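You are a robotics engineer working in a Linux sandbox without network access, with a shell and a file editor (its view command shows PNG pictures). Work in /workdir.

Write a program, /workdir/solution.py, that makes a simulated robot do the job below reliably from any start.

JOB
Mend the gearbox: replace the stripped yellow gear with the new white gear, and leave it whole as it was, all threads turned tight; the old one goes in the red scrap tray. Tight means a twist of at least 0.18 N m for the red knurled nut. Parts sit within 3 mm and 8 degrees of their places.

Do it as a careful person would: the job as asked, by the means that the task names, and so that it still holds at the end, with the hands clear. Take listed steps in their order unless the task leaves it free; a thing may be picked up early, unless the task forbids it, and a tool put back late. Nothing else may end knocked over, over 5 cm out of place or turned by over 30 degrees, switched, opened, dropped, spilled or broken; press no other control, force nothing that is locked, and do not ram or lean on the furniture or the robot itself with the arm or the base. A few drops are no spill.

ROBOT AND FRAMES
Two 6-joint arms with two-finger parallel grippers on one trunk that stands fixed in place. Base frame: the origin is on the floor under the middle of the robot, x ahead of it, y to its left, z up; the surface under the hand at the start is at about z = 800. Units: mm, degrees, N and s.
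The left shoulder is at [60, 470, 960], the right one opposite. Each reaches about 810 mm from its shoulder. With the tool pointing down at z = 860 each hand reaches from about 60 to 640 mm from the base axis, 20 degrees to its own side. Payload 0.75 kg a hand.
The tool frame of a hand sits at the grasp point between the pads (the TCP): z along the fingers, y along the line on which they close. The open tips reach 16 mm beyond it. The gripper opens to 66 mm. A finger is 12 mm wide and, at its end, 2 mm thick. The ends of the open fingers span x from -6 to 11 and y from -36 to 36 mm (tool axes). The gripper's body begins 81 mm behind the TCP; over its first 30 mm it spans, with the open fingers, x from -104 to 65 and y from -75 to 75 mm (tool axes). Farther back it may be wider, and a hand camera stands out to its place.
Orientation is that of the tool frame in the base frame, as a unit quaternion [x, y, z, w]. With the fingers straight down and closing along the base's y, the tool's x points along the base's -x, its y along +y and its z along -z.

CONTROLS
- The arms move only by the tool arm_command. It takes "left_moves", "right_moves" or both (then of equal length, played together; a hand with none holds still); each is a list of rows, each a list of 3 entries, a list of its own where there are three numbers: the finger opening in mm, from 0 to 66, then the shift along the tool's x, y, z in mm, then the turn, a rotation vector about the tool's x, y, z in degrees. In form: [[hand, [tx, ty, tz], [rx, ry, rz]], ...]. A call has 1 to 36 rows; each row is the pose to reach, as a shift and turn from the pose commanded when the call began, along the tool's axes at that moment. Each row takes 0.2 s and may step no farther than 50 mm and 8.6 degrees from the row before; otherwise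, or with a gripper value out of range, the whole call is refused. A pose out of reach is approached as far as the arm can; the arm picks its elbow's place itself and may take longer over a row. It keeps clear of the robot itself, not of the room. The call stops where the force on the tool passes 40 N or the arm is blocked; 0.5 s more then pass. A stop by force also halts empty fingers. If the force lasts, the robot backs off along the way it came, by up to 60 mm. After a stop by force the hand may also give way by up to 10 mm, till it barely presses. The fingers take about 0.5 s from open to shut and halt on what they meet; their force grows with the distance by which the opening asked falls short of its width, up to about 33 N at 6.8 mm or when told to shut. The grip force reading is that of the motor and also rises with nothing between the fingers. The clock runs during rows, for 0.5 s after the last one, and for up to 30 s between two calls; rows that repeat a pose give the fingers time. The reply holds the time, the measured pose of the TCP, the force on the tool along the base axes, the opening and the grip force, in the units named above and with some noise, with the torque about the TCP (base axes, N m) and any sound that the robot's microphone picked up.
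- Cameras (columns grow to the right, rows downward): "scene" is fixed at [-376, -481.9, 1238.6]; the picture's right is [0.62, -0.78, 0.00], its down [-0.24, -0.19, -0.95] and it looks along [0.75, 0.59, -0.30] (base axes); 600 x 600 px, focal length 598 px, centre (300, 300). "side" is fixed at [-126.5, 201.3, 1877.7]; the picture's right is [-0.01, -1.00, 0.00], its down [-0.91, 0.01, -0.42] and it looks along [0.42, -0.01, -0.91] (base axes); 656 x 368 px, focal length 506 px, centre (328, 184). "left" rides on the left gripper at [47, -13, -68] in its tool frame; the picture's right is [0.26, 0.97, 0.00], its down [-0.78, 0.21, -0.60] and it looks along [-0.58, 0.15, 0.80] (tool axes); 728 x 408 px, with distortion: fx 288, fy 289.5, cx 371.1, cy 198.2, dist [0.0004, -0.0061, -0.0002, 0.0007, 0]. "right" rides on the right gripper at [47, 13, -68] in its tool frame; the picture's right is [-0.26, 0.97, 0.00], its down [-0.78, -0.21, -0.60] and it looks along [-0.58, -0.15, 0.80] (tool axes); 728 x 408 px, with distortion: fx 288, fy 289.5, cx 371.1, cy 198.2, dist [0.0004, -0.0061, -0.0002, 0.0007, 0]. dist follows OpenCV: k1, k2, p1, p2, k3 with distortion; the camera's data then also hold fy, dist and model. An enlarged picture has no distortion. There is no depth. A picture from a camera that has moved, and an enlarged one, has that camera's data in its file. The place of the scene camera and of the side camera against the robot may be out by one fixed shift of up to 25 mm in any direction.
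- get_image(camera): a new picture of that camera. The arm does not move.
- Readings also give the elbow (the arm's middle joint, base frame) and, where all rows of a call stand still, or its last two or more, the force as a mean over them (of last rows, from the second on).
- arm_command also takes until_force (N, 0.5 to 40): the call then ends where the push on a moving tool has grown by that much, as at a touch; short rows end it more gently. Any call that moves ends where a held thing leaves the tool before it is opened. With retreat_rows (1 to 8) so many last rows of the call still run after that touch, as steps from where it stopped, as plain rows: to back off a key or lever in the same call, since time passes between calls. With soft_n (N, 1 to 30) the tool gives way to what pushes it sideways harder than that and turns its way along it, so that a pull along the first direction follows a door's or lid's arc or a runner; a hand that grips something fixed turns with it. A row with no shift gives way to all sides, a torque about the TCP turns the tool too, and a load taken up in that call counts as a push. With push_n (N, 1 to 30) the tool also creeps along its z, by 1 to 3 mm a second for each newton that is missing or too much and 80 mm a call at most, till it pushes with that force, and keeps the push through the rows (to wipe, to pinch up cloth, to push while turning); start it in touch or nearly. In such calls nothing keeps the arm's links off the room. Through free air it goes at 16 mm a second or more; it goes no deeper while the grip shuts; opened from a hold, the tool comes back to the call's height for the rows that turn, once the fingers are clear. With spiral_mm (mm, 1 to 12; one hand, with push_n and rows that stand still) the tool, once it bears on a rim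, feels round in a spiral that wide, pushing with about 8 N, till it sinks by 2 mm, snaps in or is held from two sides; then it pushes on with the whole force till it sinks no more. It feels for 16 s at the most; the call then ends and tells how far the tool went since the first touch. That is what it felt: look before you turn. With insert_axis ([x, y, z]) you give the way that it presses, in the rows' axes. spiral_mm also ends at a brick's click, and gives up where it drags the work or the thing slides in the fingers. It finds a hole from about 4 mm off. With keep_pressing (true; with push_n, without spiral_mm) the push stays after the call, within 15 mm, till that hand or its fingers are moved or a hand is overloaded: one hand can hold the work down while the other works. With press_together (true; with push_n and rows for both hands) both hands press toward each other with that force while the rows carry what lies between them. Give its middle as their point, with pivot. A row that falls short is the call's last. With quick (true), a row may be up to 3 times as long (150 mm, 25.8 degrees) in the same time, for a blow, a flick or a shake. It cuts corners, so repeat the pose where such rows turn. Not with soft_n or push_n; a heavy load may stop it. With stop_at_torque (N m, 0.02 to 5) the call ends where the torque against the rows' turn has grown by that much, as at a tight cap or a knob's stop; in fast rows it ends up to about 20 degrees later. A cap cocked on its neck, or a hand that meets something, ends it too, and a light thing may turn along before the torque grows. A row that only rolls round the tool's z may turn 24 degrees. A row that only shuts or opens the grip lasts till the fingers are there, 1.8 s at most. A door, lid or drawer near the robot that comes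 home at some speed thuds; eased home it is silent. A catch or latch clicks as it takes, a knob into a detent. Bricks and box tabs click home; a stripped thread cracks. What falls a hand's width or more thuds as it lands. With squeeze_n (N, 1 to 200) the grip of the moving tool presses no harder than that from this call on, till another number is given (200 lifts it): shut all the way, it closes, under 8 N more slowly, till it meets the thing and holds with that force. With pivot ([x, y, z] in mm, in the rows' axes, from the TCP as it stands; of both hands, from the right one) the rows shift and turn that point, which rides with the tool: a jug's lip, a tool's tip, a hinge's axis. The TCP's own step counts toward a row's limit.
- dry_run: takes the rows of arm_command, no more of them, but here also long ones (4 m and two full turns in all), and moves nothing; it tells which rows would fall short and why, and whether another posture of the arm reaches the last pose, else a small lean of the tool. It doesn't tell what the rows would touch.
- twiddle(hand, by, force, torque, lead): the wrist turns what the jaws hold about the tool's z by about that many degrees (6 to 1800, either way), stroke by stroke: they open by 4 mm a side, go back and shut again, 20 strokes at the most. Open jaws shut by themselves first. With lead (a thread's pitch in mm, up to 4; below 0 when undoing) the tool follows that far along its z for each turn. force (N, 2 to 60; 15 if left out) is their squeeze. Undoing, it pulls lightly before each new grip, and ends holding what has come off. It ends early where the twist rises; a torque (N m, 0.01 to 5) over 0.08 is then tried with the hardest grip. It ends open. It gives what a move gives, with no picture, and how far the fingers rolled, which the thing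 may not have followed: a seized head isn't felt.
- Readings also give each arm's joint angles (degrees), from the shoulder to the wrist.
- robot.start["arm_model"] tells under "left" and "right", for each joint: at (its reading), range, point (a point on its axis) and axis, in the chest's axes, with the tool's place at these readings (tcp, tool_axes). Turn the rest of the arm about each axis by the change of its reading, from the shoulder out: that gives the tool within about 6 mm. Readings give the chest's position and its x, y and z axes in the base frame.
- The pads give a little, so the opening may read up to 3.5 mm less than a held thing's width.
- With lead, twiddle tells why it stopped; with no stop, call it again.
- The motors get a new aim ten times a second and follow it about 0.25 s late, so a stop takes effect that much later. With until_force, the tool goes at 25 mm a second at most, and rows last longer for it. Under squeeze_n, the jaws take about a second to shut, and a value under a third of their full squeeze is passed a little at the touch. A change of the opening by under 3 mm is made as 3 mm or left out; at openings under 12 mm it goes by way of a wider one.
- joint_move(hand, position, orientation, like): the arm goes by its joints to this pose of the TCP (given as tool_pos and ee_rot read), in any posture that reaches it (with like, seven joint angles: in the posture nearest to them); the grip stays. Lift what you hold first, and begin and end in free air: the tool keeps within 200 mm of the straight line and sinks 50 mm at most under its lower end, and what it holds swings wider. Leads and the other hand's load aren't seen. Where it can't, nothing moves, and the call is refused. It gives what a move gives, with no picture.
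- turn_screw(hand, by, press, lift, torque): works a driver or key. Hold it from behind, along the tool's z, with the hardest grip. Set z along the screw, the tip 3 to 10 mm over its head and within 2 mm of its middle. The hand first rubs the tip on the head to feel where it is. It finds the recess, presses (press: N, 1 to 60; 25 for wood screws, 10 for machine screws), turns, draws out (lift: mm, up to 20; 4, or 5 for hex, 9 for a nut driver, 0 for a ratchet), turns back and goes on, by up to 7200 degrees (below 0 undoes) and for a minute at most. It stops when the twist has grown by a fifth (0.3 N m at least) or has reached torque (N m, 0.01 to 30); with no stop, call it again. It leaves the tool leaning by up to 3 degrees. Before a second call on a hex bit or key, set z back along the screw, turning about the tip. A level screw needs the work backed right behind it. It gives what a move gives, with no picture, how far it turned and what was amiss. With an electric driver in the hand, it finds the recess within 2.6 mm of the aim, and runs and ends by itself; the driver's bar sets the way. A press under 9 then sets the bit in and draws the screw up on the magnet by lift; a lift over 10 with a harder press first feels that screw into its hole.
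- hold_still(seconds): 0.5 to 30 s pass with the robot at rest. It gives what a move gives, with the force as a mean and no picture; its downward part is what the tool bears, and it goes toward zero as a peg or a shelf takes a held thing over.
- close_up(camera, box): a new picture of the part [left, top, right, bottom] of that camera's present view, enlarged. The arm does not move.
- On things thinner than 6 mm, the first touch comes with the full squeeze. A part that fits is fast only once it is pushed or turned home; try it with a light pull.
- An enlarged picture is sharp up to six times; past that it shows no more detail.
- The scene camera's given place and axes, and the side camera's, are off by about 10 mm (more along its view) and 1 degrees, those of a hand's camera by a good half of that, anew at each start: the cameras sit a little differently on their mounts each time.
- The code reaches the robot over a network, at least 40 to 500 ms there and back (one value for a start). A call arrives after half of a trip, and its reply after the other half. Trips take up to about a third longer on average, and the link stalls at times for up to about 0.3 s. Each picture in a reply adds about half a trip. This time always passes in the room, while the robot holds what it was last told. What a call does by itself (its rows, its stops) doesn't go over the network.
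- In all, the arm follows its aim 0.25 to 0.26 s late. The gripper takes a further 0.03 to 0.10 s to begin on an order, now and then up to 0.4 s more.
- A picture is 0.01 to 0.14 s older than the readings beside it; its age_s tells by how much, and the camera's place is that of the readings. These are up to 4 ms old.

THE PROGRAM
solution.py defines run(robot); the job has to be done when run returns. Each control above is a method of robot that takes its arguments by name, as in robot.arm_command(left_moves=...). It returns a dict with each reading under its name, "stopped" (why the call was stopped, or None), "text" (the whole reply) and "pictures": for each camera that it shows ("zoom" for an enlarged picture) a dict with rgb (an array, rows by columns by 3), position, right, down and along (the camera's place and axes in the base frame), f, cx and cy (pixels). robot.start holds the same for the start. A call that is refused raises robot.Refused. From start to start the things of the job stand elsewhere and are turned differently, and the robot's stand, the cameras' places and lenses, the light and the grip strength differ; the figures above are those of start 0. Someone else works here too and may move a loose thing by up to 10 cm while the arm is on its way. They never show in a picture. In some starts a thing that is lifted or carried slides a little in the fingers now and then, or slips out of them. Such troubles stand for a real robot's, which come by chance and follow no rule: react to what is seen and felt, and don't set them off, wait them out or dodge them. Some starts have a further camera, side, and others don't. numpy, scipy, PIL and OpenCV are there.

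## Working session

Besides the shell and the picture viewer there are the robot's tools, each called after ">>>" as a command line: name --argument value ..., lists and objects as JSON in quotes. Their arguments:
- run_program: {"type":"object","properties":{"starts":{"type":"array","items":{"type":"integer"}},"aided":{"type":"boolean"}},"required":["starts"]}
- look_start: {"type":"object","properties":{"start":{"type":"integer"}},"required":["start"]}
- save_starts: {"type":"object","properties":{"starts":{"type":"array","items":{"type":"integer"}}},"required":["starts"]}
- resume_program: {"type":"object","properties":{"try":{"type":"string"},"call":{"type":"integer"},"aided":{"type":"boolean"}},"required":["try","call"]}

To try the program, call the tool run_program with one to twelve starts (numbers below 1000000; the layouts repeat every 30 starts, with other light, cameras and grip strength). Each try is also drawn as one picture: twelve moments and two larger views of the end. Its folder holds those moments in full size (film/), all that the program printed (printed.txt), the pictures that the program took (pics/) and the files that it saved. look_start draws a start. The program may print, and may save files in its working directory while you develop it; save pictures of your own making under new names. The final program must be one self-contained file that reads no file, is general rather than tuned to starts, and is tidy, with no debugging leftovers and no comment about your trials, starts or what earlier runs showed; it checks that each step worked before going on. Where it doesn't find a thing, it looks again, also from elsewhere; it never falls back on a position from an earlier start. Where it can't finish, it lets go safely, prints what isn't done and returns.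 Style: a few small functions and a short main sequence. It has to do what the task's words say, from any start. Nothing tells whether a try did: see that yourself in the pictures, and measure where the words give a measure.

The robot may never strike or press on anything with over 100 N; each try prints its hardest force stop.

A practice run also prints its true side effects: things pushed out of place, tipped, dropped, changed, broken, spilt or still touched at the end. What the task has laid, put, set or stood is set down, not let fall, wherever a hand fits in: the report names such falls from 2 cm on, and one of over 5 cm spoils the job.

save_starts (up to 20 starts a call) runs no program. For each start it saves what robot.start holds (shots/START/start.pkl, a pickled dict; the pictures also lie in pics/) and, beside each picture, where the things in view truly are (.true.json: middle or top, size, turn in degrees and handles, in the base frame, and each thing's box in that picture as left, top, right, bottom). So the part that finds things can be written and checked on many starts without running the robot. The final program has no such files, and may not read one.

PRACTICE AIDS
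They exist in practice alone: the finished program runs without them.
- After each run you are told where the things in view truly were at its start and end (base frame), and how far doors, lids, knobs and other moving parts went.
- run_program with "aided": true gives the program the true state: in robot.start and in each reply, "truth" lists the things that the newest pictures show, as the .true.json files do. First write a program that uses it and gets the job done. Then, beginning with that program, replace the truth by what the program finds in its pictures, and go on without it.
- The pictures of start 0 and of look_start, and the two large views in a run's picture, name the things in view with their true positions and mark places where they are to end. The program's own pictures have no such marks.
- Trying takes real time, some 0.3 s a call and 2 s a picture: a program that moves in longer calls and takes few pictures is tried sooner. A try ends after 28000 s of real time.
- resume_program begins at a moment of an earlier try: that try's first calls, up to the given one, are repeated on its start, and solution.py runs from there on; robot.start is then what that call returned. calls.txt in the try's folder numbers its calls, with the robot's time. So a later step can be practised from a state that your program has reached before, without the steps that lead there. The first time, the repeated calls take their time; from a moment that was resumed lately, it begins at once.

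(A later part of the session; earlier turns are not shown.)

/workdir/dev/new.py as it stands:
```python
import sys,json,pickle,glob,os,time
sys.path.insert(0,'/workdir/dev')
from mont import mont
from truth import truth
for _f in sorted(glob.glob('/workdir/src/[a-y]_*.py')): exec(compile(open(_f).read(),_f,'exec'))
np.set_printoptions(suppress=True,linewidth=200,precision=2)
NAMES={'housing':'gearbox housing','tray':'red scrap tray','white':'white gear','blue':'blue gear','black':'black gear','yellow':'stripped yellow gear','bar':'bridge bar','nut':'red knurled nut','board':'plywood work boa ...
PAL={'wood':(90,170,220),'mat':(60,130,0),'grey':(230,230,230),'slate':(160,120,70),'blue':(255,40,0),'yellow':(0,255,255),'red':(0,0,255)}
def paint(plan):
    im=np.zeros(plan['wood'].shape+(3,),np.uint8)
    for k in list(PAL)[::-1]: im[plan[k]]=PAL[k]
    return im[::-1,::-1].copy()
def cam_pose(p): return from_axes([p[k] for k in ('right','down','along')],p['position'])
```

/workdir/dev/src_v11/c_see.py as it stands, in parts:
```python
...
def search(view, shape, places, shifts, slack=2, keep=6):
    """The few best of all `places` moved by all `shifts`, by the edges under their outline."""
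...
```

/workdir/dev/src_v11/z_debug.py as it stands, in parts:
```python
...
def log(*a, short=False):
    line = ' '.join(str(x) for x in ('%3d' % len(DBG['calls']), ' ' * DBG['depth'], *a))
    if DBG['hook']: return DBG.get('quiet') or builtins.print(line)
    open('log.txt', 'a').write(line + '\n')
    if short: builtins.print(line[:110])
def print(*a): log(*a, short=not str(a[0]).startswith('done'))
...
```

>>> run_program --starts '[200,204,181,183,184,190,193,195,202,205,207,209]'

```text
start 200: the program ran to its end; ended at 1170 s after 409 calls; force stops 0; side effects: none; picture: runs/030_start200/film.png
truly, at the start (base frame, mm): gearbox housing middle [391.0, 4.0, 854.0], turned -95.0 degrees; black gear middle [394.0, 33.0, 853.0], turned -95.0 degrees; white gear middle [415.0, 146.0, 818.0], turned -98.0 degrees; blue gear middle [389.0, -26.0, 871.0], turned -95.0 degrees; bridge bar middle [391.0, 4.0, 886.0], turned -95.0 degrees; red knurled nut middle [391.0, 4.0, 898.0], turned -95.0 degrees; stripped yellow gear middle [391.0, 4.0, 862.0], turned -95.0 degrees; scrap top [404.0, -190.0, 813.0], turned -89.0 degrees; red scrap tray middle [404.0, -190.0, 820.0], turned -89.0 degrees; plywood work board middle [380.0, 49.0, 804.0], turned -89.0 degrees; super glue tube middle [599.0, -248.0, 805.0], turned 118.0 degrees; black cross connector middle [628.0, -112.0, 810.0], turned -74.0 degrees; super glue tube cap middle [626.0, -234.0, 806.0], turned 118.0 degrees; pencil middle [625.0, -375.0, 804.0], turned -76.0 degrees; blue motor shaft middle [640.0, 164.0, 835.0], turned to 0.0 degrees (shut 0.0, open 360.0)
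truly, at the end (base frame, mm): gearbox housing middle [388.0, 2.0, 854.0], turned -92.0 degrees; black gear middle [389.0, 32.0, 853.0], turned -92.0 degrees; white gear middle [388.0, 2.0, 862.0], turned 28.0 degrees; blue gear middle [387.0, -28.0, 871.0], turned -91.0 degrees; bridge bar middle [388.0, 1.0, 886.0], turned -92.0 degrees; red knurled nut middle [388.0, 2.0, 898.0], turned 156.0 degrees; stripped yellow gear middle [405.0, -190.0, 822.0], turned -133.0 degrees; scrap top [404.0, -190.0, 813.0], turned -89.0 degrees; gearbox leaflet middle [390.0, 602.0, 933.0], turned -88.0 degrees; red scrap tray middle [404.0, -190.0, 820.0], turned -89.0 degrees
truly, parts that move: blue motor shaft turns from 0 (shut) to 360 (open) degrees: 0 at the start, 0 to 0 on the way, 0 at the end
191   MISSING None [('take', 1025), ('reach_round', 1017)]
300    STOPPED stopped in row 3 (left hand): the held thing left the tool; the commanded pose is now the measu
300    MISSING nut [('send', 562), ('command', 555)]
300   MISSING nut [('send', 562), ('command', 555)]
409  calls 409 pictures 115 real 1628 s cpu 152

start 204: the program ran to its end; ended at 889 s after 373 calls; force stops 0; side effects: none; picture: runs/030_start204/film.png
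truly, at the start (base frame, mm): gearbox housing middle [390.0, -93.0, 854.0], turned -90.0 degrees; black gear middle [390.0, -63.0, 853.0], turned -90.0 degrees; white gear middle [416.0, 199.0, 818.0], turned -178.0 degrees; blue gear middle [390.0, -123.0, 871.0], turned -90.0 degrees; bridge bar middle [390.0, -93.0, 886.0], turned -90.0 degrees; red knurled nut middle [390.0, -93.0, 898.0], turned -90.0 degrees; stripped yellow gear middle [390.0, -93.0, 862.0], turned -90.0 degrees; scrap top [442.0, -245.0, 813.0], turned -91.0 degrees; plywood work board middle [428.0, -4.0, 804.0], turned -91.0 degrees; red scrap tray middle [442.0, -245.0, 820.0], turned -91.0 degrees
truly, at the end (base frame, mm): gearbox housing middle [389.0, -93.0, 854.0], turned -91.0 degrees; black gear middle [390.0, -63.0, 853.0], turned -91.0 degrees; white gear middle [389.0, -93.0, 862.0], turned -91.0 degrees; blue gear middle [389.0, -123.0, 871.0], turned -91.0 degrees; bridge bar middle [389.0, -92.0, 886.0], turned -91.0 degrees; red knurled nut middle [389.0, -93.0, 898.0], turned -92.0 degrees; stripped yellow gear middle [444.0, -242.0, 822.0], turned -137.0 degrees; scrap top [442.0, -245.0, 813.0], turned -91.0 degrees; gearbox leaflet middle [433.0, 601.0, 933.0], turned -90.0 degrees; red scrap tray middle [442.0, -245.0, 820.0], turned -91.0 degrees
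truly, parts that move: blue motor shaft turns from 0 (shut) to 360 (open) degrees: 0 at the start, 0 to 0 on the way, 0 at the end
373  calls 373 pictures 108 real 1509 s cpu 196

start 181: the program ran to its end; ended at 616 s after 242 calls; force stops 0; side effects: none; picture: runs/030_start181/film.png
truly, at the start (base frame, mm): gearbox housing middle [398.0, 47.0, 854.0], turned -85.0 degrees; black gear middle [395.0, 77.0, 853.0], turned -85.0 degrees; white gear middle [433.0, 236.0, 818.0], turned 9.0 degrees; blue gear middle [401.0, 17.0, 871.0], turned -85.0 degrees; bridge bar middle [398.0, 47.0, 886.0], turned -85.0 degrees; red knurled nut middle [398.0, 47.0, 898.0], turned -85.0 degrees; stripped yellow gear middle [398.0, 47.0, 862.0], turned -85.0 degrees; scrap top [403.0, -142.0, 813.0], turned -91.0 degrees; red scrap tray middle [403.0, -142.0, 820.0], turned -91.0 degrees; plywood work board middle [387.0, 99.0, 804.0], turned -91.0 degrees; super glue tube middle [599.0, -198.0, 805.0], turned 118.0 degrees; black cross connector middle [628.0, -62.0, 810.0], turned -74.0 degrees; super glue tube cap middle [626.0, -184.0, 806.0], turned 118.0 degrees
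truly, at the end (base frame, mm): gearbox housing middle [398.0, 47.0, 854.0], turned -85.0 degrees; black gear middle [395.0, 77.0, 853.0], turned -85.0 degrees; white gear middle [398.0, 47.0, 862.0], turned -175.0 degrees; blue gear middle [401.0, 17.0, 871.0], turned -85.0 degrees; bridge bar middle [380.0, 375.0, 813.0], turned -3.0 degrees; red knurled nut middle [324.0, 249.0, 817.0], turned -32.0 degrees; stripped yellow gear middle [412.0, -149.0, 822.0], turned -165.0 degrees; scrap top [404.0, -144.0, 813.0], turned -91.0 degrees; gearbox leaflet middle [391.0, 638.0, 933.0], turned -93.0 degrees; red scrap tray middle [404.0, -144.0, 820.0], turned -91.0 degrees
truly, parts that move: blue motor shaft turns from 0 (shut) to 360 (open) degrees: 0 at the start, 0 to 0 on the way, 0 at the end
240   MISSING None [('take', 1025), ('reach_round', 1017)]
240  stopped: no hand can bring the bar to a free spot. Not done: refit the bar; put the nut on; tighten the n
242  calls 242 pictures 70 real 1091 s cpu 132

start 183: the program ran to its end; ended at 843 s after 360 calls; force stops 0; side effects: none; picture: runs/030_start183/film.png
truly, at the start (base frame, mm): gearbox housing middle [393.0, 42.0, 854.0], turned -64.0 degrees; black gear middle [381.0, 70.0, 853.0], turned -64.0 degrees; white gear middle [317.0, 246.0, 818.0], turned -169.0 degrees; blue gear middle [406.0, 15.0, 871.0], turned -64.0 degrees; bridge bar middle [393.0, 42.0, 886.0], turned -64.0 degrees; red knurled nut middle [393.0, 42.0, 898.0], turned -64.0 degrees; stripped yellow gear middle [393.0, 42.0, 862.0], turned -64.0 degrees; scrap top [398.0, -180.0, 813.0], turned -91.0 degrees; red scrap tray middle [398.0, -180.0, 820.0], turned -91.0 degrees; plywood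 work board middle [382.0, 61.0, 804.0], turned -91.0 degrees; super glue tube middle [599.0, -248.0, 805.0], turned 118.0 degrees; black cross connector middle [628.0, -112.0, 810.0], turned -74.0 degrees; super glue tube cap middle [626.0, -234.0, 806.0], turned 118.0 degrees; blue motor shaft middle [640.0, 164.0, 835.0], turned to 0.0 degrees (shut 0.0, open 360.0); blue turntable motor middle [657.0, 178.0, 817.0], turned 38.0 degrees; big cardboard offcut middle [595.0, 369.0, 802.0], turned -88.0 degrees
truly, at the end (base frame, mm): gearbox housing middle [393.0, 42.0, 854.0], turned -65.0 degrees; black gear middle [381.0, 69.0, 853.0], turned -65.0 degrees; white gear middle [394.0, 43.0, 862.0], turned 145.0 degrees; blue gear middle [406.0, 15.0, 871.0], turned -64.0 degrees; bridge bar middle [394.0, 43.0, 886.0], turned -65.0 degrees; red knurled nut middle [393.0, 42.0, 898.0], turned -114.0 degrees; stripped yellow gear middle [389.0, -177.0, 822.0], turned -70.0 degrees; scrap top [398.0, -180.0, 813.0], turned -91.0 degrees; gearbox leaflet middle [380.0, 599.0, 933.0], turned -92.0 degrees; red scrap tray middle [398.0, -180.0, 820.0], turned -91.0 degrees
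truly, parts that move: blue motor shaft turns from 0 (shut) to 360 (open) degrees: 0 at the start, 0 to 0 on the way, 0 at the end; right turn button turns from 0 (shut) to 90 (open) degrees: -0 at the start, -0 to -0 on the way, -0 at the end
360  calls 360 pictures 100 real 1397 s cpu 138

start 184: the program ran to its end; ended at 970 s after 392 calls; force stops 0; side effects: none; picture: runs/030_start184/film.png
truly, at the start (base frame, mm): gearbox housing middle [465.0, -139.0, 854.0], turned -91.0 degrees; black gear middle [466.0, -109.0, 853.0], turned -91.0 degrees; white gear middle [432.0, 29.0, 818.0], turned -15.0 degrees; blue gear middle [465.0, -169.0, 871.0], turned -91.0 degrees; bridge bar middle [465.0, -139.0, 886.0], turned -91.0 degrees; red knurled nut middle [465.0, -139.0, 898.0], turned -91.0 degrees; stripped yellow gear middle [465.0, -139.0, 862.0], turned -91.0 degrees; scrap top [452.0, -357.0, 813.0], turned -88.0 degrees; plywood work board middle [426.0, -118.0, 804.0], turned -88.0 degrees; red scrap tray middle [452.0, -357.0, 820.0], turned -88.0 degrees; blue motor shaft middle [690.0, 64.0, 835.0], turned to 0.0 degrees (shut 0.0, open 360.0); blue turntable motor middle [707.0, 78.0, 817.0], turned 38.0 degrees; big cardboard offcut middle [645.0, 269.0, 802.0], turned -88.0 degrees
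truly, at the end (base frame, mm): gearbox housing middle [466.0, -139.0, 854.0], turned -91.0 degrees; black gear middle [466.0, -109.0, 853.0], turned -91.0 degrees; white gear middle [465.0, -139.0, 862.0], turned 0.0 degrees; blue gear middle [465.0, -169.0, 871.0], turned -90.0 degrees; bridge bar middle [465.0, -139.0, 886.0], turned -91.0 degrees; red knurled nut middle [466.0, -139.0, 898.0], turned -94.0 degrees; stripped yellow gear middle [451.0, -355.0, 822.0], turned -131.0 degrees; scrap top [452.0, -357.0, 813.0], turned -88.0 degrees; gearbox leaflet middle [428.0, 504.0, 933.0], turned -93.0 degrees; red scrap tray middle [452.0, -357.0, 820.0], turned -88.0 degrees
truly, parts that move: blue motor shaft turns from 0 (shut) to 360 (open) degrees: 0 at the start, 0 to 0 on the way, 0 at the end
172   MISSING None [('take', 1025), ('reach_round', 1017)]
216   MISSING None [('slip_on', 1112)]
392  calls 392 pictures 112 real 1584 s cpu 158

start 190: the program ran to its end; ended at 882 s after 356 calls; force stops 0; side effects: none; picture: runs/030_start190/film.png
truly, at the start (base frame, mm): gearbox housing middle [402.0, 65.0, 854.0], turned -103.0 degrees; black gear middle [409.0, 94.0, 853.0], turned -103.0 degrees; white gear middle [322.0, 257.0, 818.0], turned 33.0 degrees; blue gear middle [396.0, 35.0, 871.0], turned -103.0 degrees; bridge bar middle [402.0, 65.0, 886.0], turned -103.0 degrees; red knurled nut middle [402.0, 65.0, 898.0], turned -103.0 degrees; stripped yellow gear middle [402.0, 65.0, 862.0], turned -103.0 degrees; scrap top [404.0, -183.0, 813.0], turned -90.0 degrees; red scrap tray middle [404.0, -183.0, 820.0], turned -90.0 degrees; plywood work board middle [383.0, 57.0, 804.0], turned -90.0 degrees
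truly, at the end (base frame, mm): gearbox housing middle [401.0, 64.0, 854.0], turned -103.0 degrees; black gear middle [408.0, 94.0, 853.0], turned -103.0 degrees; white gear middle [401.0, 65.0, 862.0], turned -103.0 degrees; blue gear middle [394.0, 35.0, 871.0], turned -103.0 degrees; bridge bar middle [401.0, 64.0, 886.0], turned -103.0 degrees; red knurled nut middle [401.0, 64.0, 898.0], turned 60.0 degrees; stripped yellow gear middle [415.0, -186.0, 822.0], turned -165.0 degrees; scrap top [404.0, -185.0, 813.0], turned -90.0 degrees; gearbox leaflet middle [379.0, 608.0, 933.0], turned -90.0 degrees; red scrap tray middle [404.0, -185.0, 820.0], turned -90.0 degrees
truly, parts that move: blue motor shaft turns from 0 (shut) to 360 (open) degrees: 0 at the start, 0 to 0 on the way, 0 at the end; right turn button turns from 0 (shut) to 90 (open) degrees: -0 at the start, -0 to -0 on the way, -0 at the end
356  calls 356 pictures 100 real 1463 s cpu 143

start 193: the program ran to its end; ended at 969 s after 378 calls; force stops 0; side effects: none; picture: runs/030_start193/film.png
truly, at the start (base frame, mm): gearbox housing middle [372.0, 151.0, 854.0], turned -81.0 degrees; black gear middle [367.0, 181.0, 853.0], turned -81.0 degrees; white gear middle [275.0, 154.0, 818.0], turned -125.0 degrees; blue gear middle [377.0, 121.0, 871.0], turned -81.0 degrees; bridge bar middle [372.0, 151.0, 886.0], turned -81.0 degrees; red knurled nut middle [372.0, 151.0, 898.0], turned -81.0 degrees; stripped yellow gear middle [372.0, 151.0, 862.0], turned -81.0 degrees; scrap top [362.0, -80.0, 813.0], turned -89.0 degrees; red scrap tray middle [362.0, -80.0, 820.0], turned -89.0 degrees; plywood work board middle [337.0, 159.0, 804.0], turned -89.0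 degrees; super glue tube middle [549.0, -148.0, 805.0], turned 118.0 degrees; black cross connector middle [578.0, -12.0, 810.0], turned -74.0 degrees; super glue tube cap middle [576.0, -134.0, 806.0], turned 118.0 degrees; blue motor shaft middle [590.0, 264.0, 835.0], turned to 0.0 degrees (shut 0.0, open 360.0); blue turntable motor middle [607.0, 277.0, 817.0], turned 38.0 degrees; pencil middle [575.0, -275.0, 804.0], turned -76.0 degrees
truly, at the end (base frame, mm): gearbox housing middle [371.0, 151.0, 854.0], turned -82.0 degrees; black gear middle [366.0, 181.0, 853.0], turned -82.0 degrees; white gear middle [371.0, 151.0, 862.0], turned 128.0 degrees; blue gear middle [375.0, 122.0, 871.0], turned -82.0 degrees; bridge bar middle [371.0, 150.0, 886.0], turned -82.0 degrees; red knurled nut middle [371.0, 151.0, 898.0], turned -144.0 degrees; stripped yellow gear middle [365.0, -77.0, 822.0], turned 107.0 degrees; scrap top [362.0, -81.0, 813.0], turned -89.0 degrees; plywood work board middle [337.0, 159.0, 804.0], turned -89.0 degrees; gearbox leaflet middle [343.0, 707.0, 933.0], turned -91.0 degrees; small cardboard offcut middle [541.0, -409.0, 802.0], turned 1.0 degrees; big cardboard offcut middle [545.0, 469.0, 802.0], turned -88.0 degrees; red scrap tray middle [362.0, -81.0, 820.0], turned -89.0 degrees
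truly, parts that move: blue motor shaft turns from 0 (shut) to 360 (open) degrees: 0 at the start, 0 to 0 on the way, 0 at the end; right turn button turns from 0 (shut) to 90 (open) degrees: -0 at the start, -0 to -0 on the way, -0 at the end
122   STOPPED stopped in row 5 (left hand): the held thing left the tool; the commanded pose is now the measur
122   MISSING bar [('send', 562), ('command', 555)]
378  calls 378 pictures 105 real 1544 s cpu 162

start 195: the program ran to its end; ended at 848 s after 348 calls; force stops 0; side effects: none; picture: runs/030_start195/film.png
truly, at the start (base frame, mm): gearbox housing middle [336.0, 135.0, 854.0], turned -94.0 degrees; black gear middle [338.0, 165.0, 853.0], turned -94.0 degrees; white gear middle [434.0, 131.0, 818.0], turned 151.0 degrees; blue gear middle [334.0, 105.0, 871.0], turned -94.0 degrees; bridge bar middle [336.0, 135.0, 886.0], turned -94.0 degrees; red knurled nut middle [336.0, 135.0, 898.0], turned -94.0 degrees; stripped yellow gear middle [336.0, 135.0, 862.0], turned -94.0 degrees; scrap top [362.0, -100.0, 813.0], turned -90.0 degrees; red scrap tray middle [362.0, -100.0, 820.0], turned -90.0 degrees; plywood work board middle [342.0, 140.0, 804.0], turned -90.0 degrees; blue motor shaft middle [590.0, 264.0, 835.0], turned to 0.0 degrees (shut 0.0, open 360.0); blue turntable motor middle [607.0, 278.0, 817.0], turned 38.0 degrees; super glue tube middle [549.0, -148.0, 805.0], turned 118.0 degrees; black cross connector middle [578.0, -12.0, 810.0], turned -74.0 degrees; super glue tube cap middle [576.0, -134.0, 806.0], turned 118.0 degrees; big cardboard offcut middle [545.0, 469.0, 802.0], turned -88.0 degrees
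truly, at the end (base frame, mm): gearbox housing middle [334.0, 135.0, 854.0], turned -95.0 degrees; black gear middle [337.0, 165.0, 853.0], turned -95.0 degrees; white gear middle [334.0, 135.0, 862.0], turned -126.0 degrees; blue gear middle [332.0, 105.0, 871.0], turned -95.0 degrees; bridge bar middle [335.0, 134.0, 886.0], turned -95.0 degrees; red knurled nut middle [334.0, 135.0, 898.0], turned 158.0 degrees; stripped yellow gear middle [362.0, -99.0, 822.0], turned -77.0 degrees; scrap top [362.0, -99.0, 813.0], turned -90.0 degrees; gearbox leaflet middle [329.0, 693.0, 933.0], turned -86.0 degrees; plywood work board middle [342.0, 140.0, 804.0], turned -90.0 degrees; small cardboard offcut middle [542.0, -409.0, 802.0], turned 1.0 degrees; red scrap tray middle [362.0, -99.0, 820.0], turned -90.0 degrees; big cardboard offcut middle [545.0, 469.0, 802.0], turned -88.0 degrees
truly, parts that move: blue motor shaft turns from 0 (shut) to 360 (open) degrees: 0 at the start, 0 to 0 on the way, 0 at the end; right turn button turns from 0 (shut) to 90 (open) degrees: -0 at the start, -0 to -0 on the way, -0 at the end
348  calls 348 pictures 100 real 1422 s cpu 129

start 202: the program ran to its end; ended at 861 s after 365 calls; force stops 0; side effects: none; picture: runs/030_start202/film.png
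truly, at the start (base frame, mm): gearbox housing middle [343.0, -88.0, 854.0], turned -78.0 degrees; black gear middle [337.0, -59.0, 853.0], turned -78.0 degrees; white gear middle [302.0, 179.0, 818.0], turned -39.0 degrees; blue gear middle [349.0, -117.0, 871.0], turned -78.0 degrees; bridge bar middle [343.0, -88.0, 886.0], turned -78.0 degrees; red knurled nut middle [343.0, -88.0, 898.0], turned -78.0 degrees; stripped yellow gear middle [343.0, -88.0, 862.0], turned -78.0 degrees; scrap top [469.0, -94.0, 813.0], turned 91.0 degrees; plywood work board middle [374.0, -29.0, 804.0], turned -89.0 degrees; red scrap tray middle [469.0, -94.0, 820.0], turned 91.0 degrees; blue motor shaft middle [640.0, 114.0, 835.0], turned to 0.0 degrees (shut 0.0, open 360.0); blue turntable motor middle [657.0, 128.0, 817.0], turned 38.0 degrees; big cardboard offcut middle [595.0, 319.0, 802.0], turned -88.0 degrees; cardboard disc middle [699.0, 1.0, 804.0], turned -90.0 degrees; black cross connector middle [628.0, -162.0, 810.0], turned -74.0 degrees
truly, at the end (base frame, mm): gearbox housing middle [343.0, -88.0, 854.0], turned -78.0 degrees; black gear middle [337.0, -58.0, 853.0], turned -78.0 degrees; white gear middle [343.0, -87.0, 862.0], turned 132.0 degrees; blue gear middle [349.0, -117.0, 871.0], turned -78.0 degrees; bridge bar middle [343.0, -87.0, 886.0], turned -78.0 degrees; red knurled nut middle [343.0, -88.0, 898.0], turned 10.0 degrees; stripped yellow gear middle [471.0, -91.0, 822.0], turned -133.0 degrees; scrap top [469.0, -94.0, 813.0], turned 91.0 degrees; gearbox leaflet middle [383.0, 523.0, 933.0], turned -88.0 degrees
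truly, parts that move: blue motor shaft turns from 0 (shut) to 360 (open) degrees: 0 at the start, 0 to 0 on the way, 0 at the end
365  calls 365 pictures 100 real 1400 s cpu 131

start 205: the program ran to its end; ended at 976 s after 386 calls; force stops 0; side effects: none; picture: runs/030_start205/film.png
truly, at the start (base frame, mm): gearbox housing middle [367.0, -2.0, 854.0], turned -108.0 degrees; black gear middle [377.0, 27.0, 853.0], turned -108.0 degrees; white gear middle [380.0, 232.0, 818.0], turned -86.0 degrees; blue gear middle [358.0, -30.0, 871.0], turned -108.0 degrees; bridge bar middle [367.0, -2.0, 886.0], turned -108.0 degrees; red knurled nut middle [367.0, -2.0, 898.0], turned -108.0 degrees; stripped yellow gear middle [367.0, -2.0, 862.0], turned -108.0 degrees; scrap top [411.0, -230.0, 813.0], turned -88.0 degrees; red scrap tray middle [411.0, -230.0, 820.0], turned -88.0 degrees; plywood work board middle [384.0, 9.0, 804.0], turned -88.0 degrees; super glue tube middle [599.0, -298.0, 805.0], turned 118.0 degrees; black cross connector middle [628.0, -162.0, 810.0], turned -74.0 degrees; super glue tube cap middle [626.0, -284.0, 806.0], turned 118.0 degrees; pencil middle [625.0, -425.0, 804.0], turned -76.0 degrees; blue motor shaft middle [640.0, 114.0, 835.0], turned to 0.0 degrees (shut 0.0, open 360.0); big cardboard offcut middle [595.0, 319.0, 802.0], turned -88.0 degrees
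truly, at the end (base frame, mm): gearbox housing middle [366.0, -2.0, 854.0], turned -108.0 degrees; black gear middle [375.0, 27.0, 853.0], turned -108.0 degrees; white gear middle [366.0, -2.0, 862.0], turned 73.0 degrees; blue gear middle [357.0, -31.0, 871.0], turned -87.0 degrees; bridge bar middle [366.0, -2.0, 886.0], turned -108.0 degrees; red knurled nut middle [366.0, -2.0, 898.0], turned 73.0 degrees; stripped yellow gear middle [412.0, -231.0, 822.0], turned -130.0 degrees; scrap top [415.0, -232.0, 813.0], turned -88.0 degrees; gearbox leaflet middle [392.0, 545.0, 933.0], turned -89.0 degrees; red scrap tray middle [415.0, -232.0, 820.0], turned -88.0 degrees
truly, parts that move: blue motor shaft turns from 0 (shut) to 360 (open) degrees: 0 at the start, 0 to 0 on the way, 0 at the end; right turn button turns from 0 (shut) to 90 (open) degrees: -0 at the start, -0 to -0 on the way, -0 at the end
257   MISSING None [('take', 1025), ('reach_round', 1017)]
260   MISSING None [('take', 1025), ('reach_round', 1017)]
386  calls 386 pictures 103 real 1517 s cpu 149

start 207: the program ran to its end; ended at 999 s after 387 calls; force stops 0; side effects: none; picture: runs/030_start207/film.png
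truly, at the start (base frame, mm): gearbox housing middle [366.0, -27.0, 854.0], turned -84.0 degrees; black gear middle [362.0, 3.0, 853.0], turned -84.0 degrees; white gear middle [472.0, -30.0, 818.0], turned -152.0 degrees; blue gear middle [369.0, -56.0, 871.0], turned -84.0 degrees; bridge bar middle [366.0, -27.0, 886.0], turned -84.0 degrees; red knurled nut middle [366.0, -27.0, 898.0], turned -84.0 degrees; stripped yellow gear middle [366.0, -27.0, 862.0], turned -84.0 degrees; scrap top [389.0, -248.0, 813.0], turned -93.0 degrees; red scrap tray middle [389.0, -248.0, 820.0], turned -93.0 degrees; plywood work board middle [381.0, -8.0, 804.0], turned -93.0 degrees; super glue tube middle [599.0, -298.0, 805.0], turned 118.0 degrees; blue motor shaft middle [640.0, 114.0, 835.0], turned to 0.0 degrees (shut 0.0, open 360.0); black cross connector middle [628.0, -162.0, 810.0], turned -74.0 degrees; super glue tube cap middle [626.0, -284.0, 806.0], turned 118.0 degrees; blue turntable motor middle [657.0, 127.0, 817.0], turned 38.0 degrees; big cardboard offcut middle [595.0, 319.0, 802.0], turned -88.0 degrees
truly, at the end (base frame, mm): gearbox housing middle [366.0, -26.0, 854.0], turned -84.0 degrees; black gear middle [363.0, 4.0, 853.0], turned -84.0 degrees; white gear middle [366.0, -26.0, 862.0], turned -114.0 degrees; blue gear middle [369.0, -55.0, 871.0], turned 77.0 degrees; bridge bar middle [366.0, -26.0, 886.0], turned -83.0 degrees; red knurled nut middle [366.0, -26.0, 898.0], turned -104.0 degrees; stripped yellow gear middle [395.0, -246.0, 822.0], turned -136.0 degrees; scrap top [390.0, -248.0, 813.0], turned -93.0 degrees; gearbox leaflet middle [376.0, 553.0, 933.0], turned -92.0 degrees; red scrap tray middle [390.0, -248.0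, 820.0], turned -93.0 degrees
truly, parts that move: blue motor shaft turns from 0 (shut) to 360 (open) degrees: 0 at the start, 0 to 0 on the way, 0 at the end; right turn button turns from 0 (shut) to 90 (open) degrees: -0 at the start, -0 to -0 on the way, -0 at the end
387  calls 387 pictures 100 real 1490 s cpu 132

start 209: the program ran to its end; ended at 960 s after 378 calls; force stops 0; side effects: none; picture: runs/030_start209/film.png
truly, at the start (base frame, mm): gearbox housing middle [317.0, -34.0, 854.0], turned -92.0 degrees; black gear middle [319.0, -4.0, 853.0], turned -92.0 degrees; white gear middle [423.0, 11.0, 818.0], turned -89.0 degrees; blue gear middle [316.0, -64.0, 871.0], turned -92.0 degrees; bridge bar middle [317.0, -34.0, 886.0], turned -92.0 degrees; red knurled nut middle [317.0, -34.0, 898.0], turned -92.0 degrees; stripped yellow gear middle [317.0, -34.0, 862.0], turned -92.0 degrees; scrap top [358.0, -206.0, 813.0], turned -90.0 degrees; plywood work board middle [338.0, 34.0, 804.0], turned -90.0 degrees; red scrap tray middle [358.0, -206.0, 820.0], turned -90.0 degrees; blue motor shaft middle [590.0, 164.0, 835.0], turned to 0.0 degrees (shut 0.0, open 360.0); blue turntable motor middle [607.0, 178.0, 817.0], turned 38.0 degrees; black cross connector middle [578.0, -112.0, 810.0], turned -74.0 degrees; super glue tube middle [549.0, -248.0, 805.0], turned 118.0 degrees; cardboard disc middle [649.0, 51.0, 804.0], turned -90.0 degrees; super glue tube cap middle [576.0, -234.0, 806.0], turned 118.0 degrees
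truly, at the end (base frame, mm): gearbox housing middle [318.0, -32.0, 854.0], turned -93.0 degrees; black gear middle [319.0, -2.0, 853.0], turned -93.0 degrees; white gear middle [318.0, -32.0, 862.0], turned -122.0 degrees; blue gear middle [317.0, -62.0, 871.0], turned -93.0 degrees; bridge bar middle [318.0, -32.0, 886.0], turned -92.0 degrees; red knurled nut middle [318.0, -32.0, 898.0], turned -106.0 degrees; stripped yellow gear middle [366.0, -207.0, 822.0], turned 135.0 degrees; scrap top [356.0, -207.0, 813.0], turned -90.0 degrees; gearbox leaflet middle [340.0, 592.0, 933.0], turned -87.0 degrees; red scrap tray middle [356.0, -207.0, 820.0], turned -90.0 degrees; big cardboard offcut middle [545.0, 369.0, 802.0], turned -88.0 degrees; small cardboard offcut middle [542.0, -509.0, 802.0], turned 1.0 degrees
truly, parts that move: blue motor shaft turns from 0 (shut) to 360 (open) degrees: 0 at the start, 0 to 0 on the way, 0 at the end
190   MISSING None [('slip_on', 1108), ('check_housing', 983)]
224   MISSING None [('slip_on', 1108), ('check_housing', 983)]
261   MISSING None [('slip_on', 1108), ('check_housing', 983)]
293   MISSING None [('slip_on', 1108), ('check_housing', 983)]
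378  calls 378 pictures 107 real 1515 s cpu 145
```

```bash
cd /workdir && grep -E "survey|release|take |set_down" runs/030_start181/log.txt | cut -c1-250; tail -12 runs/030_start181/log.txt | cut -c1-170; echo; awk '$1>=184 && $1<=198' runs/030_start209/log.txt | cut -c1-170; grep "level ->" runs/030_start209/log.txt | awk '{print $1,$4,$6,$7,$8,$9,$10,$11}' | tr '\n' ';'
```

```text
 27  survey -> board (384.0 104.5 809.0 y90.0 t0.0) ends [-697.5  322.5] housing (394.0 51.1 809.0 y-84.3 t0.0) tray (404.0 -136.0 809.0 y88.0 t0.0) white (428.0 240.0 809.0 y0.0 t0.0)
 96  set_down nut ground (324.0 251.0 809.0 y90.0 t0.0)
103   release -> (324.0 250.1 808.4 y-179.6 t0.3)
106  take bar left tool (398.1 45.7 898.0 y95.5 t0.0) 
115  take -> F[ 6.2 -8.3  1.4] M-0.05 w21.6
115  set_down bar ground (384.0 311.0 809.0 y-0.0 t0.0)
122   release -> (383.8 309.3 807.7 y-0.1 t0.5)
124  take blue left tool (400.8 21.4 878.5 y-84.6 t0.0) 
133  take -> F[ 5.  -7.   0.2] M-0.01 w43.4
133  set_down blue ground (348.0 191.0 809.0 y90.0 t0.0)
140   release -> (347.9 190.3 807.8 y-90.1 t0.1)
148  take yellow right tool (398.0 49.6 869.9 y-99.7 t15.0) 
161  take -> F[7.1 9.1 0.6] M-0.06 w42.1
161  set_down yellow tray (410.0 -144.0 813.0 y0.0 t0.0)
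169   release -> (411.1 -141.9 817.2 y-149.7 t0.8)
172  take white left tool (428.8 237.1 825.5 y105.0 t0.0) 
188  take -> F[ 4.7 -2.  -1.5] M-0.05 w43.4
204   release -> (399.2 48.3 851.9 y170.5 t0.5)
208  take blue left tool (348.6 193.0 824.5 y-105.5 t0.0) 
219  take -> F[-0.3  0.9 -0.5] M0.04 w43.4
232   release -> (401.1 20.0 861.9 y-69.7 t0.3)
236  take bar left tool (386.8 309.4 824.2 y179.8 t0.0) 
235   level -> left lean [ 1.5 -0.4 -0.8] rise -0.9
236   find -> blue 0.84 (400.4 19.8 861.1 y-70.1 t0.3) d[ 0.   0.3 -0.9]
236   check_mounted -> blue -0.9  
236  done: refit the blue gear
236  take bar left tool (386.8 309.4 824.2 y179.8 t0.0) 
238   spots grey 0.93[386 310   0] 0.54[378 434 177]
238   find -> bar 0.94 (384.8 309.2 805.3 y-0.5 t0.5) d[-1.2 -0.8 -1.9]
240   spots grey 0.55[402 380   0]
240   find -> bar 1.00 (378.3 376.4 808.3 y-1.8 t0.1) d[-23.7  -3.6   3. ]
240   MISSING None [('take', 1025), ('reach_round', 1017)]
240  stopped: no hand can bring the bar to a free spot. Not done: refit the bar; put the nut on; tighten the nut
242  calls 242 pictures 70 real 1091 s cpu 132

184   move err [-0.3  0.5 -7.9  0.5  0.4 -0.1] F[ 5.9 -8.1 -0.9] M-0.01 w43.5 slack 17
186  take -> F[ 6.9 -9.4 -1.1] M-0.09 w43.5
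186  slip_on white
190   find -> white 0.89 (318.9 -26.0 917.1 y-46.8 t0.7) d[ 0.1 -1.   0.2]
190   held white (4.6 0.2 17.2 y134.8 t5.1) change [-1.   0.2 -0.  -0.3 -0.3 -0.1]
190   find -> box 0.85 (322.1 -23.3 809.6 y-91.9 t0.3) d[ 3.5 10.   0.6]
190   level -> left lean [ 0.4 -2.7 -0.9] rise -2.4
190   MISSING None [('slip_on', 1108), ('check_housing', 983)]
190  slip_on white
193   find -> white 0.89 (320.0 -17.0 919.6 y-16.9 t0.6) d[ 0. -0.  0.]
193   held white (4.6 0.2 17.3 y134.8 t5.1) change [ 0. -0.  0.  0.  0. -0.]
193   find -> box 0.85 (321.6 -24.1 808.6 y-92.0 t0.2) d[ 0.  -0.6 -0.4]
193   level -> left lean [ 0.4 -2.6 -0.9] rise -2.0
195   feel_past off [ 1.1  0.4  5.9 -0.  -0.1  0.1]
196    touch [ 0.1 -0.4  0.5 -0.3 -0.1 -0. ] F[-3.6  6.2 -2.9] M-0.03 w43.5
197    touch [ 0.1 -0.3  0.1 -0.1 -0.1 -0. ] F[-2.6  5.5 -3.7] M0.00 w43.5
198    touch [ 0.2 -0.2 -0.9 -0.1 -0.1 -0. ] F[-3.5  4.4 -2.8] M0.01 w43.5
198   feel_past -> True
198   feel_past off [ 0.2 -0.2 10.1 -0.1 -0.1 -0. ]
12 left [ 0.5 -2.5 0. ] rise;14 left [ 0.6 -2.6 0. ] rise;26 right [ 0.7 -0.3 0. ] rise;28 right [ 0.5 -0.3 0. ] rise;31 right [ 0.8 -0.1 1.3] rise -0.3;112 left [ 0.6 -2.8 -0.9] rise -1.8;131 right [ 0.8 -0.1 1.3] rise -0.1;154 right [0.7 0.1 1.3] rise 0.1 ;190 left [ 0.4 -2.7 -0.9] rise -2.4;193 left [ 0.4 -2.6 -0.9] rise -2.0;206 left [ 0.3 -2.7 -0.9] rise -1.9;224 right [0.7 0.3 1.3] rise -0.0 ;227 right [0.6 0. 1.3] rise -0.0 ;243 right [ 0.7 -0.1 1.3] rise -0.2;261 left [ 0.4 -2.5 -0.9] rise -2.5;263 left [ 0.3 -2.3 -0.9] rise -2.3;276 left [ 0.5 -2.4 -0.9] rise -1.2;293 right [ 0.8 -0.2 1.3] rise -0.3;296 right [ 0.9 -0.2 1.3] rise -0.5;309 right [ 0.7 -0.2 1.3] rise -0.4;311 right [ 0.7 -0.2 1.3] rise -0.3;375 right [ 0.9 -0.2 1.3] rise 0.1;
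```

View /workdir/runs/030_start181/film.png

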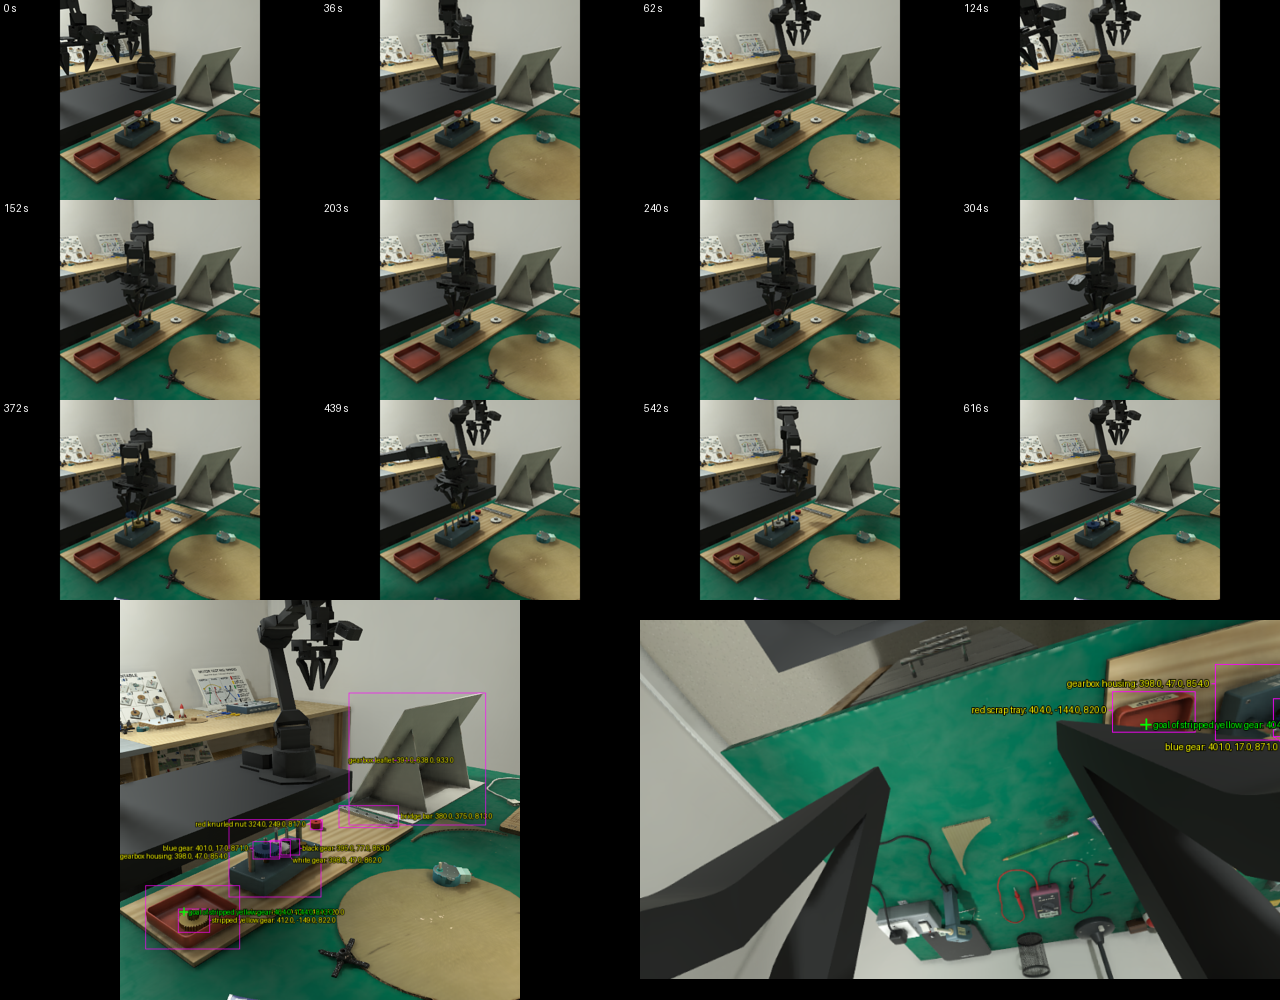

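```bash
cd /workdir && cat dev/d3.py; python3 - <<'E'
import glob,re,numpy as np
for f in sorted(glob.glob('runs/02[1-9]_*/log.txt')+glob.glob('runs/03*/log.txt')):
    L=open(f).read().split('\n')
    for i,l in enumerate(L):
        if 'MISSING' in l and 'reach_round' in l and 'check_' not in l:
            t=next(x for x in L[i::-1] if re.search(r' take \w+ (left|right)',x))
            n=next((x for x in L[i+1:] if re.search(r' take \w+ (left|right)',x)),None)
            if n is None: continue
            a,b=[np.array(re.findall(r'-?\d+\.\d',x.split('tool')[1])[:4],float) for x in (t,n)]
            if np.linalg.norm((a-b)[:2])>15: print(f[5:-8],l.split()[0],t.split()[2],int(l.split()[0])-int(t.split()[0]),a[:2],(b-a)[:2].round(),'d %.0f'%np.linalg.norm((a-b)[:2]), 'dyaw %.0f'%(b-a)[3] if 'bar' in t else '')
E
```

```text
# plan-only test on all layouts
from new import *
class R: pass
for s in map(int,sys.argv[1:]) if sys.argv[1:] else range(30):
    r=R(); r.start=pickle.load(open(f'/workdir/shots/{s}/start.pkl','rb')); T=truth(s); b=Bench(r); t0=time.time()
    f=lambda n:flat(*T[NAMES[n]]['centre'][:2],809,T[NAMES[n]]['yaw'])
    b.board=f('board'); b.ends=[-325,600]; b.loose={n:f(n) for n in ('housing','tray','white')}; o='%2d'%s
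    try:
      for name,what in (('nut','ground'),('bar','ground'),('blue','ground'),('yellow','tray'),('white','seat'),('blue','seat'),('bar','seat'),('nut','seat')):
        for k in range(3):
            goal,ob=goal_of(b,name,what),b.obstacles(name); st=ways_to_start(b,name,ob)
            if route(b,name,st,goal.place,ob)[0]==np.inf: goal=ground_goal(b,name,goal.place)
            c,tool,arm=route(b,name,st,goal.place,ob)
            o+=' |%s%s %s%.0f l%.0f'%(name[:3],'(%d,%d)'%tuple(goal.place[:2,3]) if goal.what=='ground' else '',arm.side[0].upper(),c,tilt_of(tool@DOWN))
            b.mounted.pop(name,None); b.loose.pop(name,None)
            if goal.what=='seat': b.mounted[name]=KINDS[name].seat
            else: b.loose[name]=goal.place
            if goal.what==what: break
    except Stuck as e: o+=' STUCK %s'%e
    print(o,'%.0fs'%(time.time()-t0),flush=True)
021_start14 180 white 9 [376.6 145.4] [-7. 56.] d 56 
023_start15 248 nut 6 [278.  275.5] [99. -3.] d 99 
023_start23 250 nut 5 [255.  28.] [  3. -80.] d 80 
023_start25 183 white 9 [388.8 233.1] [59. 35.] d 69 
025_start37 225 blue 7 [274.  247.5] [ 32. -65.] d 72 
025_start54 176 white 10 [443. 216.] [21. 19.] d 29 
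026_start60 139 bar 5 [318.1  -5.4] [-17. -17.] d 24 dyaw -180
026_start60 144 bar 5 [300.8 -22. ] [18. 19.] d 26 dyaw 181
026_start60 149 bar 5 [319.   -3.3] [-18. -18.] d 25 dyaw -181
026_start60 154 bar 5 [300.7 -20.9] [18. 17.] d 25 dyaw 181
026_start60 161 bar 7 [319.   -3.6] [-18. -18.] d 26 dyaw -181
026_start60 166 bar 5 [300.7 -21.7] [19. 18.] d 26 dyaw 181
026_start60 173 bar 7 [319.4  -3.3] [-19. -18.] d 26 dyaw -181
026_start60 178 bar 5 [300.8 -21.4] [19. 18.] d 26 dyaw 181
026_start60 183 bar 5 [319.5  -3.3] [-20. -19.] d 27 dyaw -181
026_start60 188 bar 5 [300. -22.] [19. 19.] d 27 dyaw 181
026_start74 157 blue 6 [ 382.  -376.3] [ 32. -68.] d 75 
026_start78 134 bar 3 [501.8 159. ] [-35.  13.] d 37 dyaw -180
026_start78 349 nut 3 [456.3 174.2] [19. 38.] d 42 
027_start107 248 blue 9 [ 273.4 -141.9] [75. -6.] d 75 
027_start111 199 blue 5 [ 292.1 -447.6] [-51. -39.] d 64 
027_start92 172 white 7 [311.1 127.1] [-44. -91.] d 101 
027_start92 210 blue 2 [261.8  42.5] [49. 87.] d 100 
027_start99 288 nut 8 [ 323.1 -314.2] [ 75. -20.] d 77 
028_start122 254 nut 3 [ 282.9 -168. ] [-12.  73.] d 74 
029_start138 258 bar 7 [408.6 259.2] [-88.  28.] d 92 dyaw 2
029_start144 286 blue 6 [ 484.2 -122.2] [ -8. -25.] d 27 
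030_start184 172 white 4 [447.7  56.8] [-19. -29.] d 35 
030_start200 191 white 9 [420.5 152.1] [26. 68.] d 73 
030_start205 257 bar 7 [302.7 170.5] [54. 18.] d 57 dyaw 2
030_start205 260 bar 3 [356.8 188.5] [-4. 30.] d 31 dyaw 0
```

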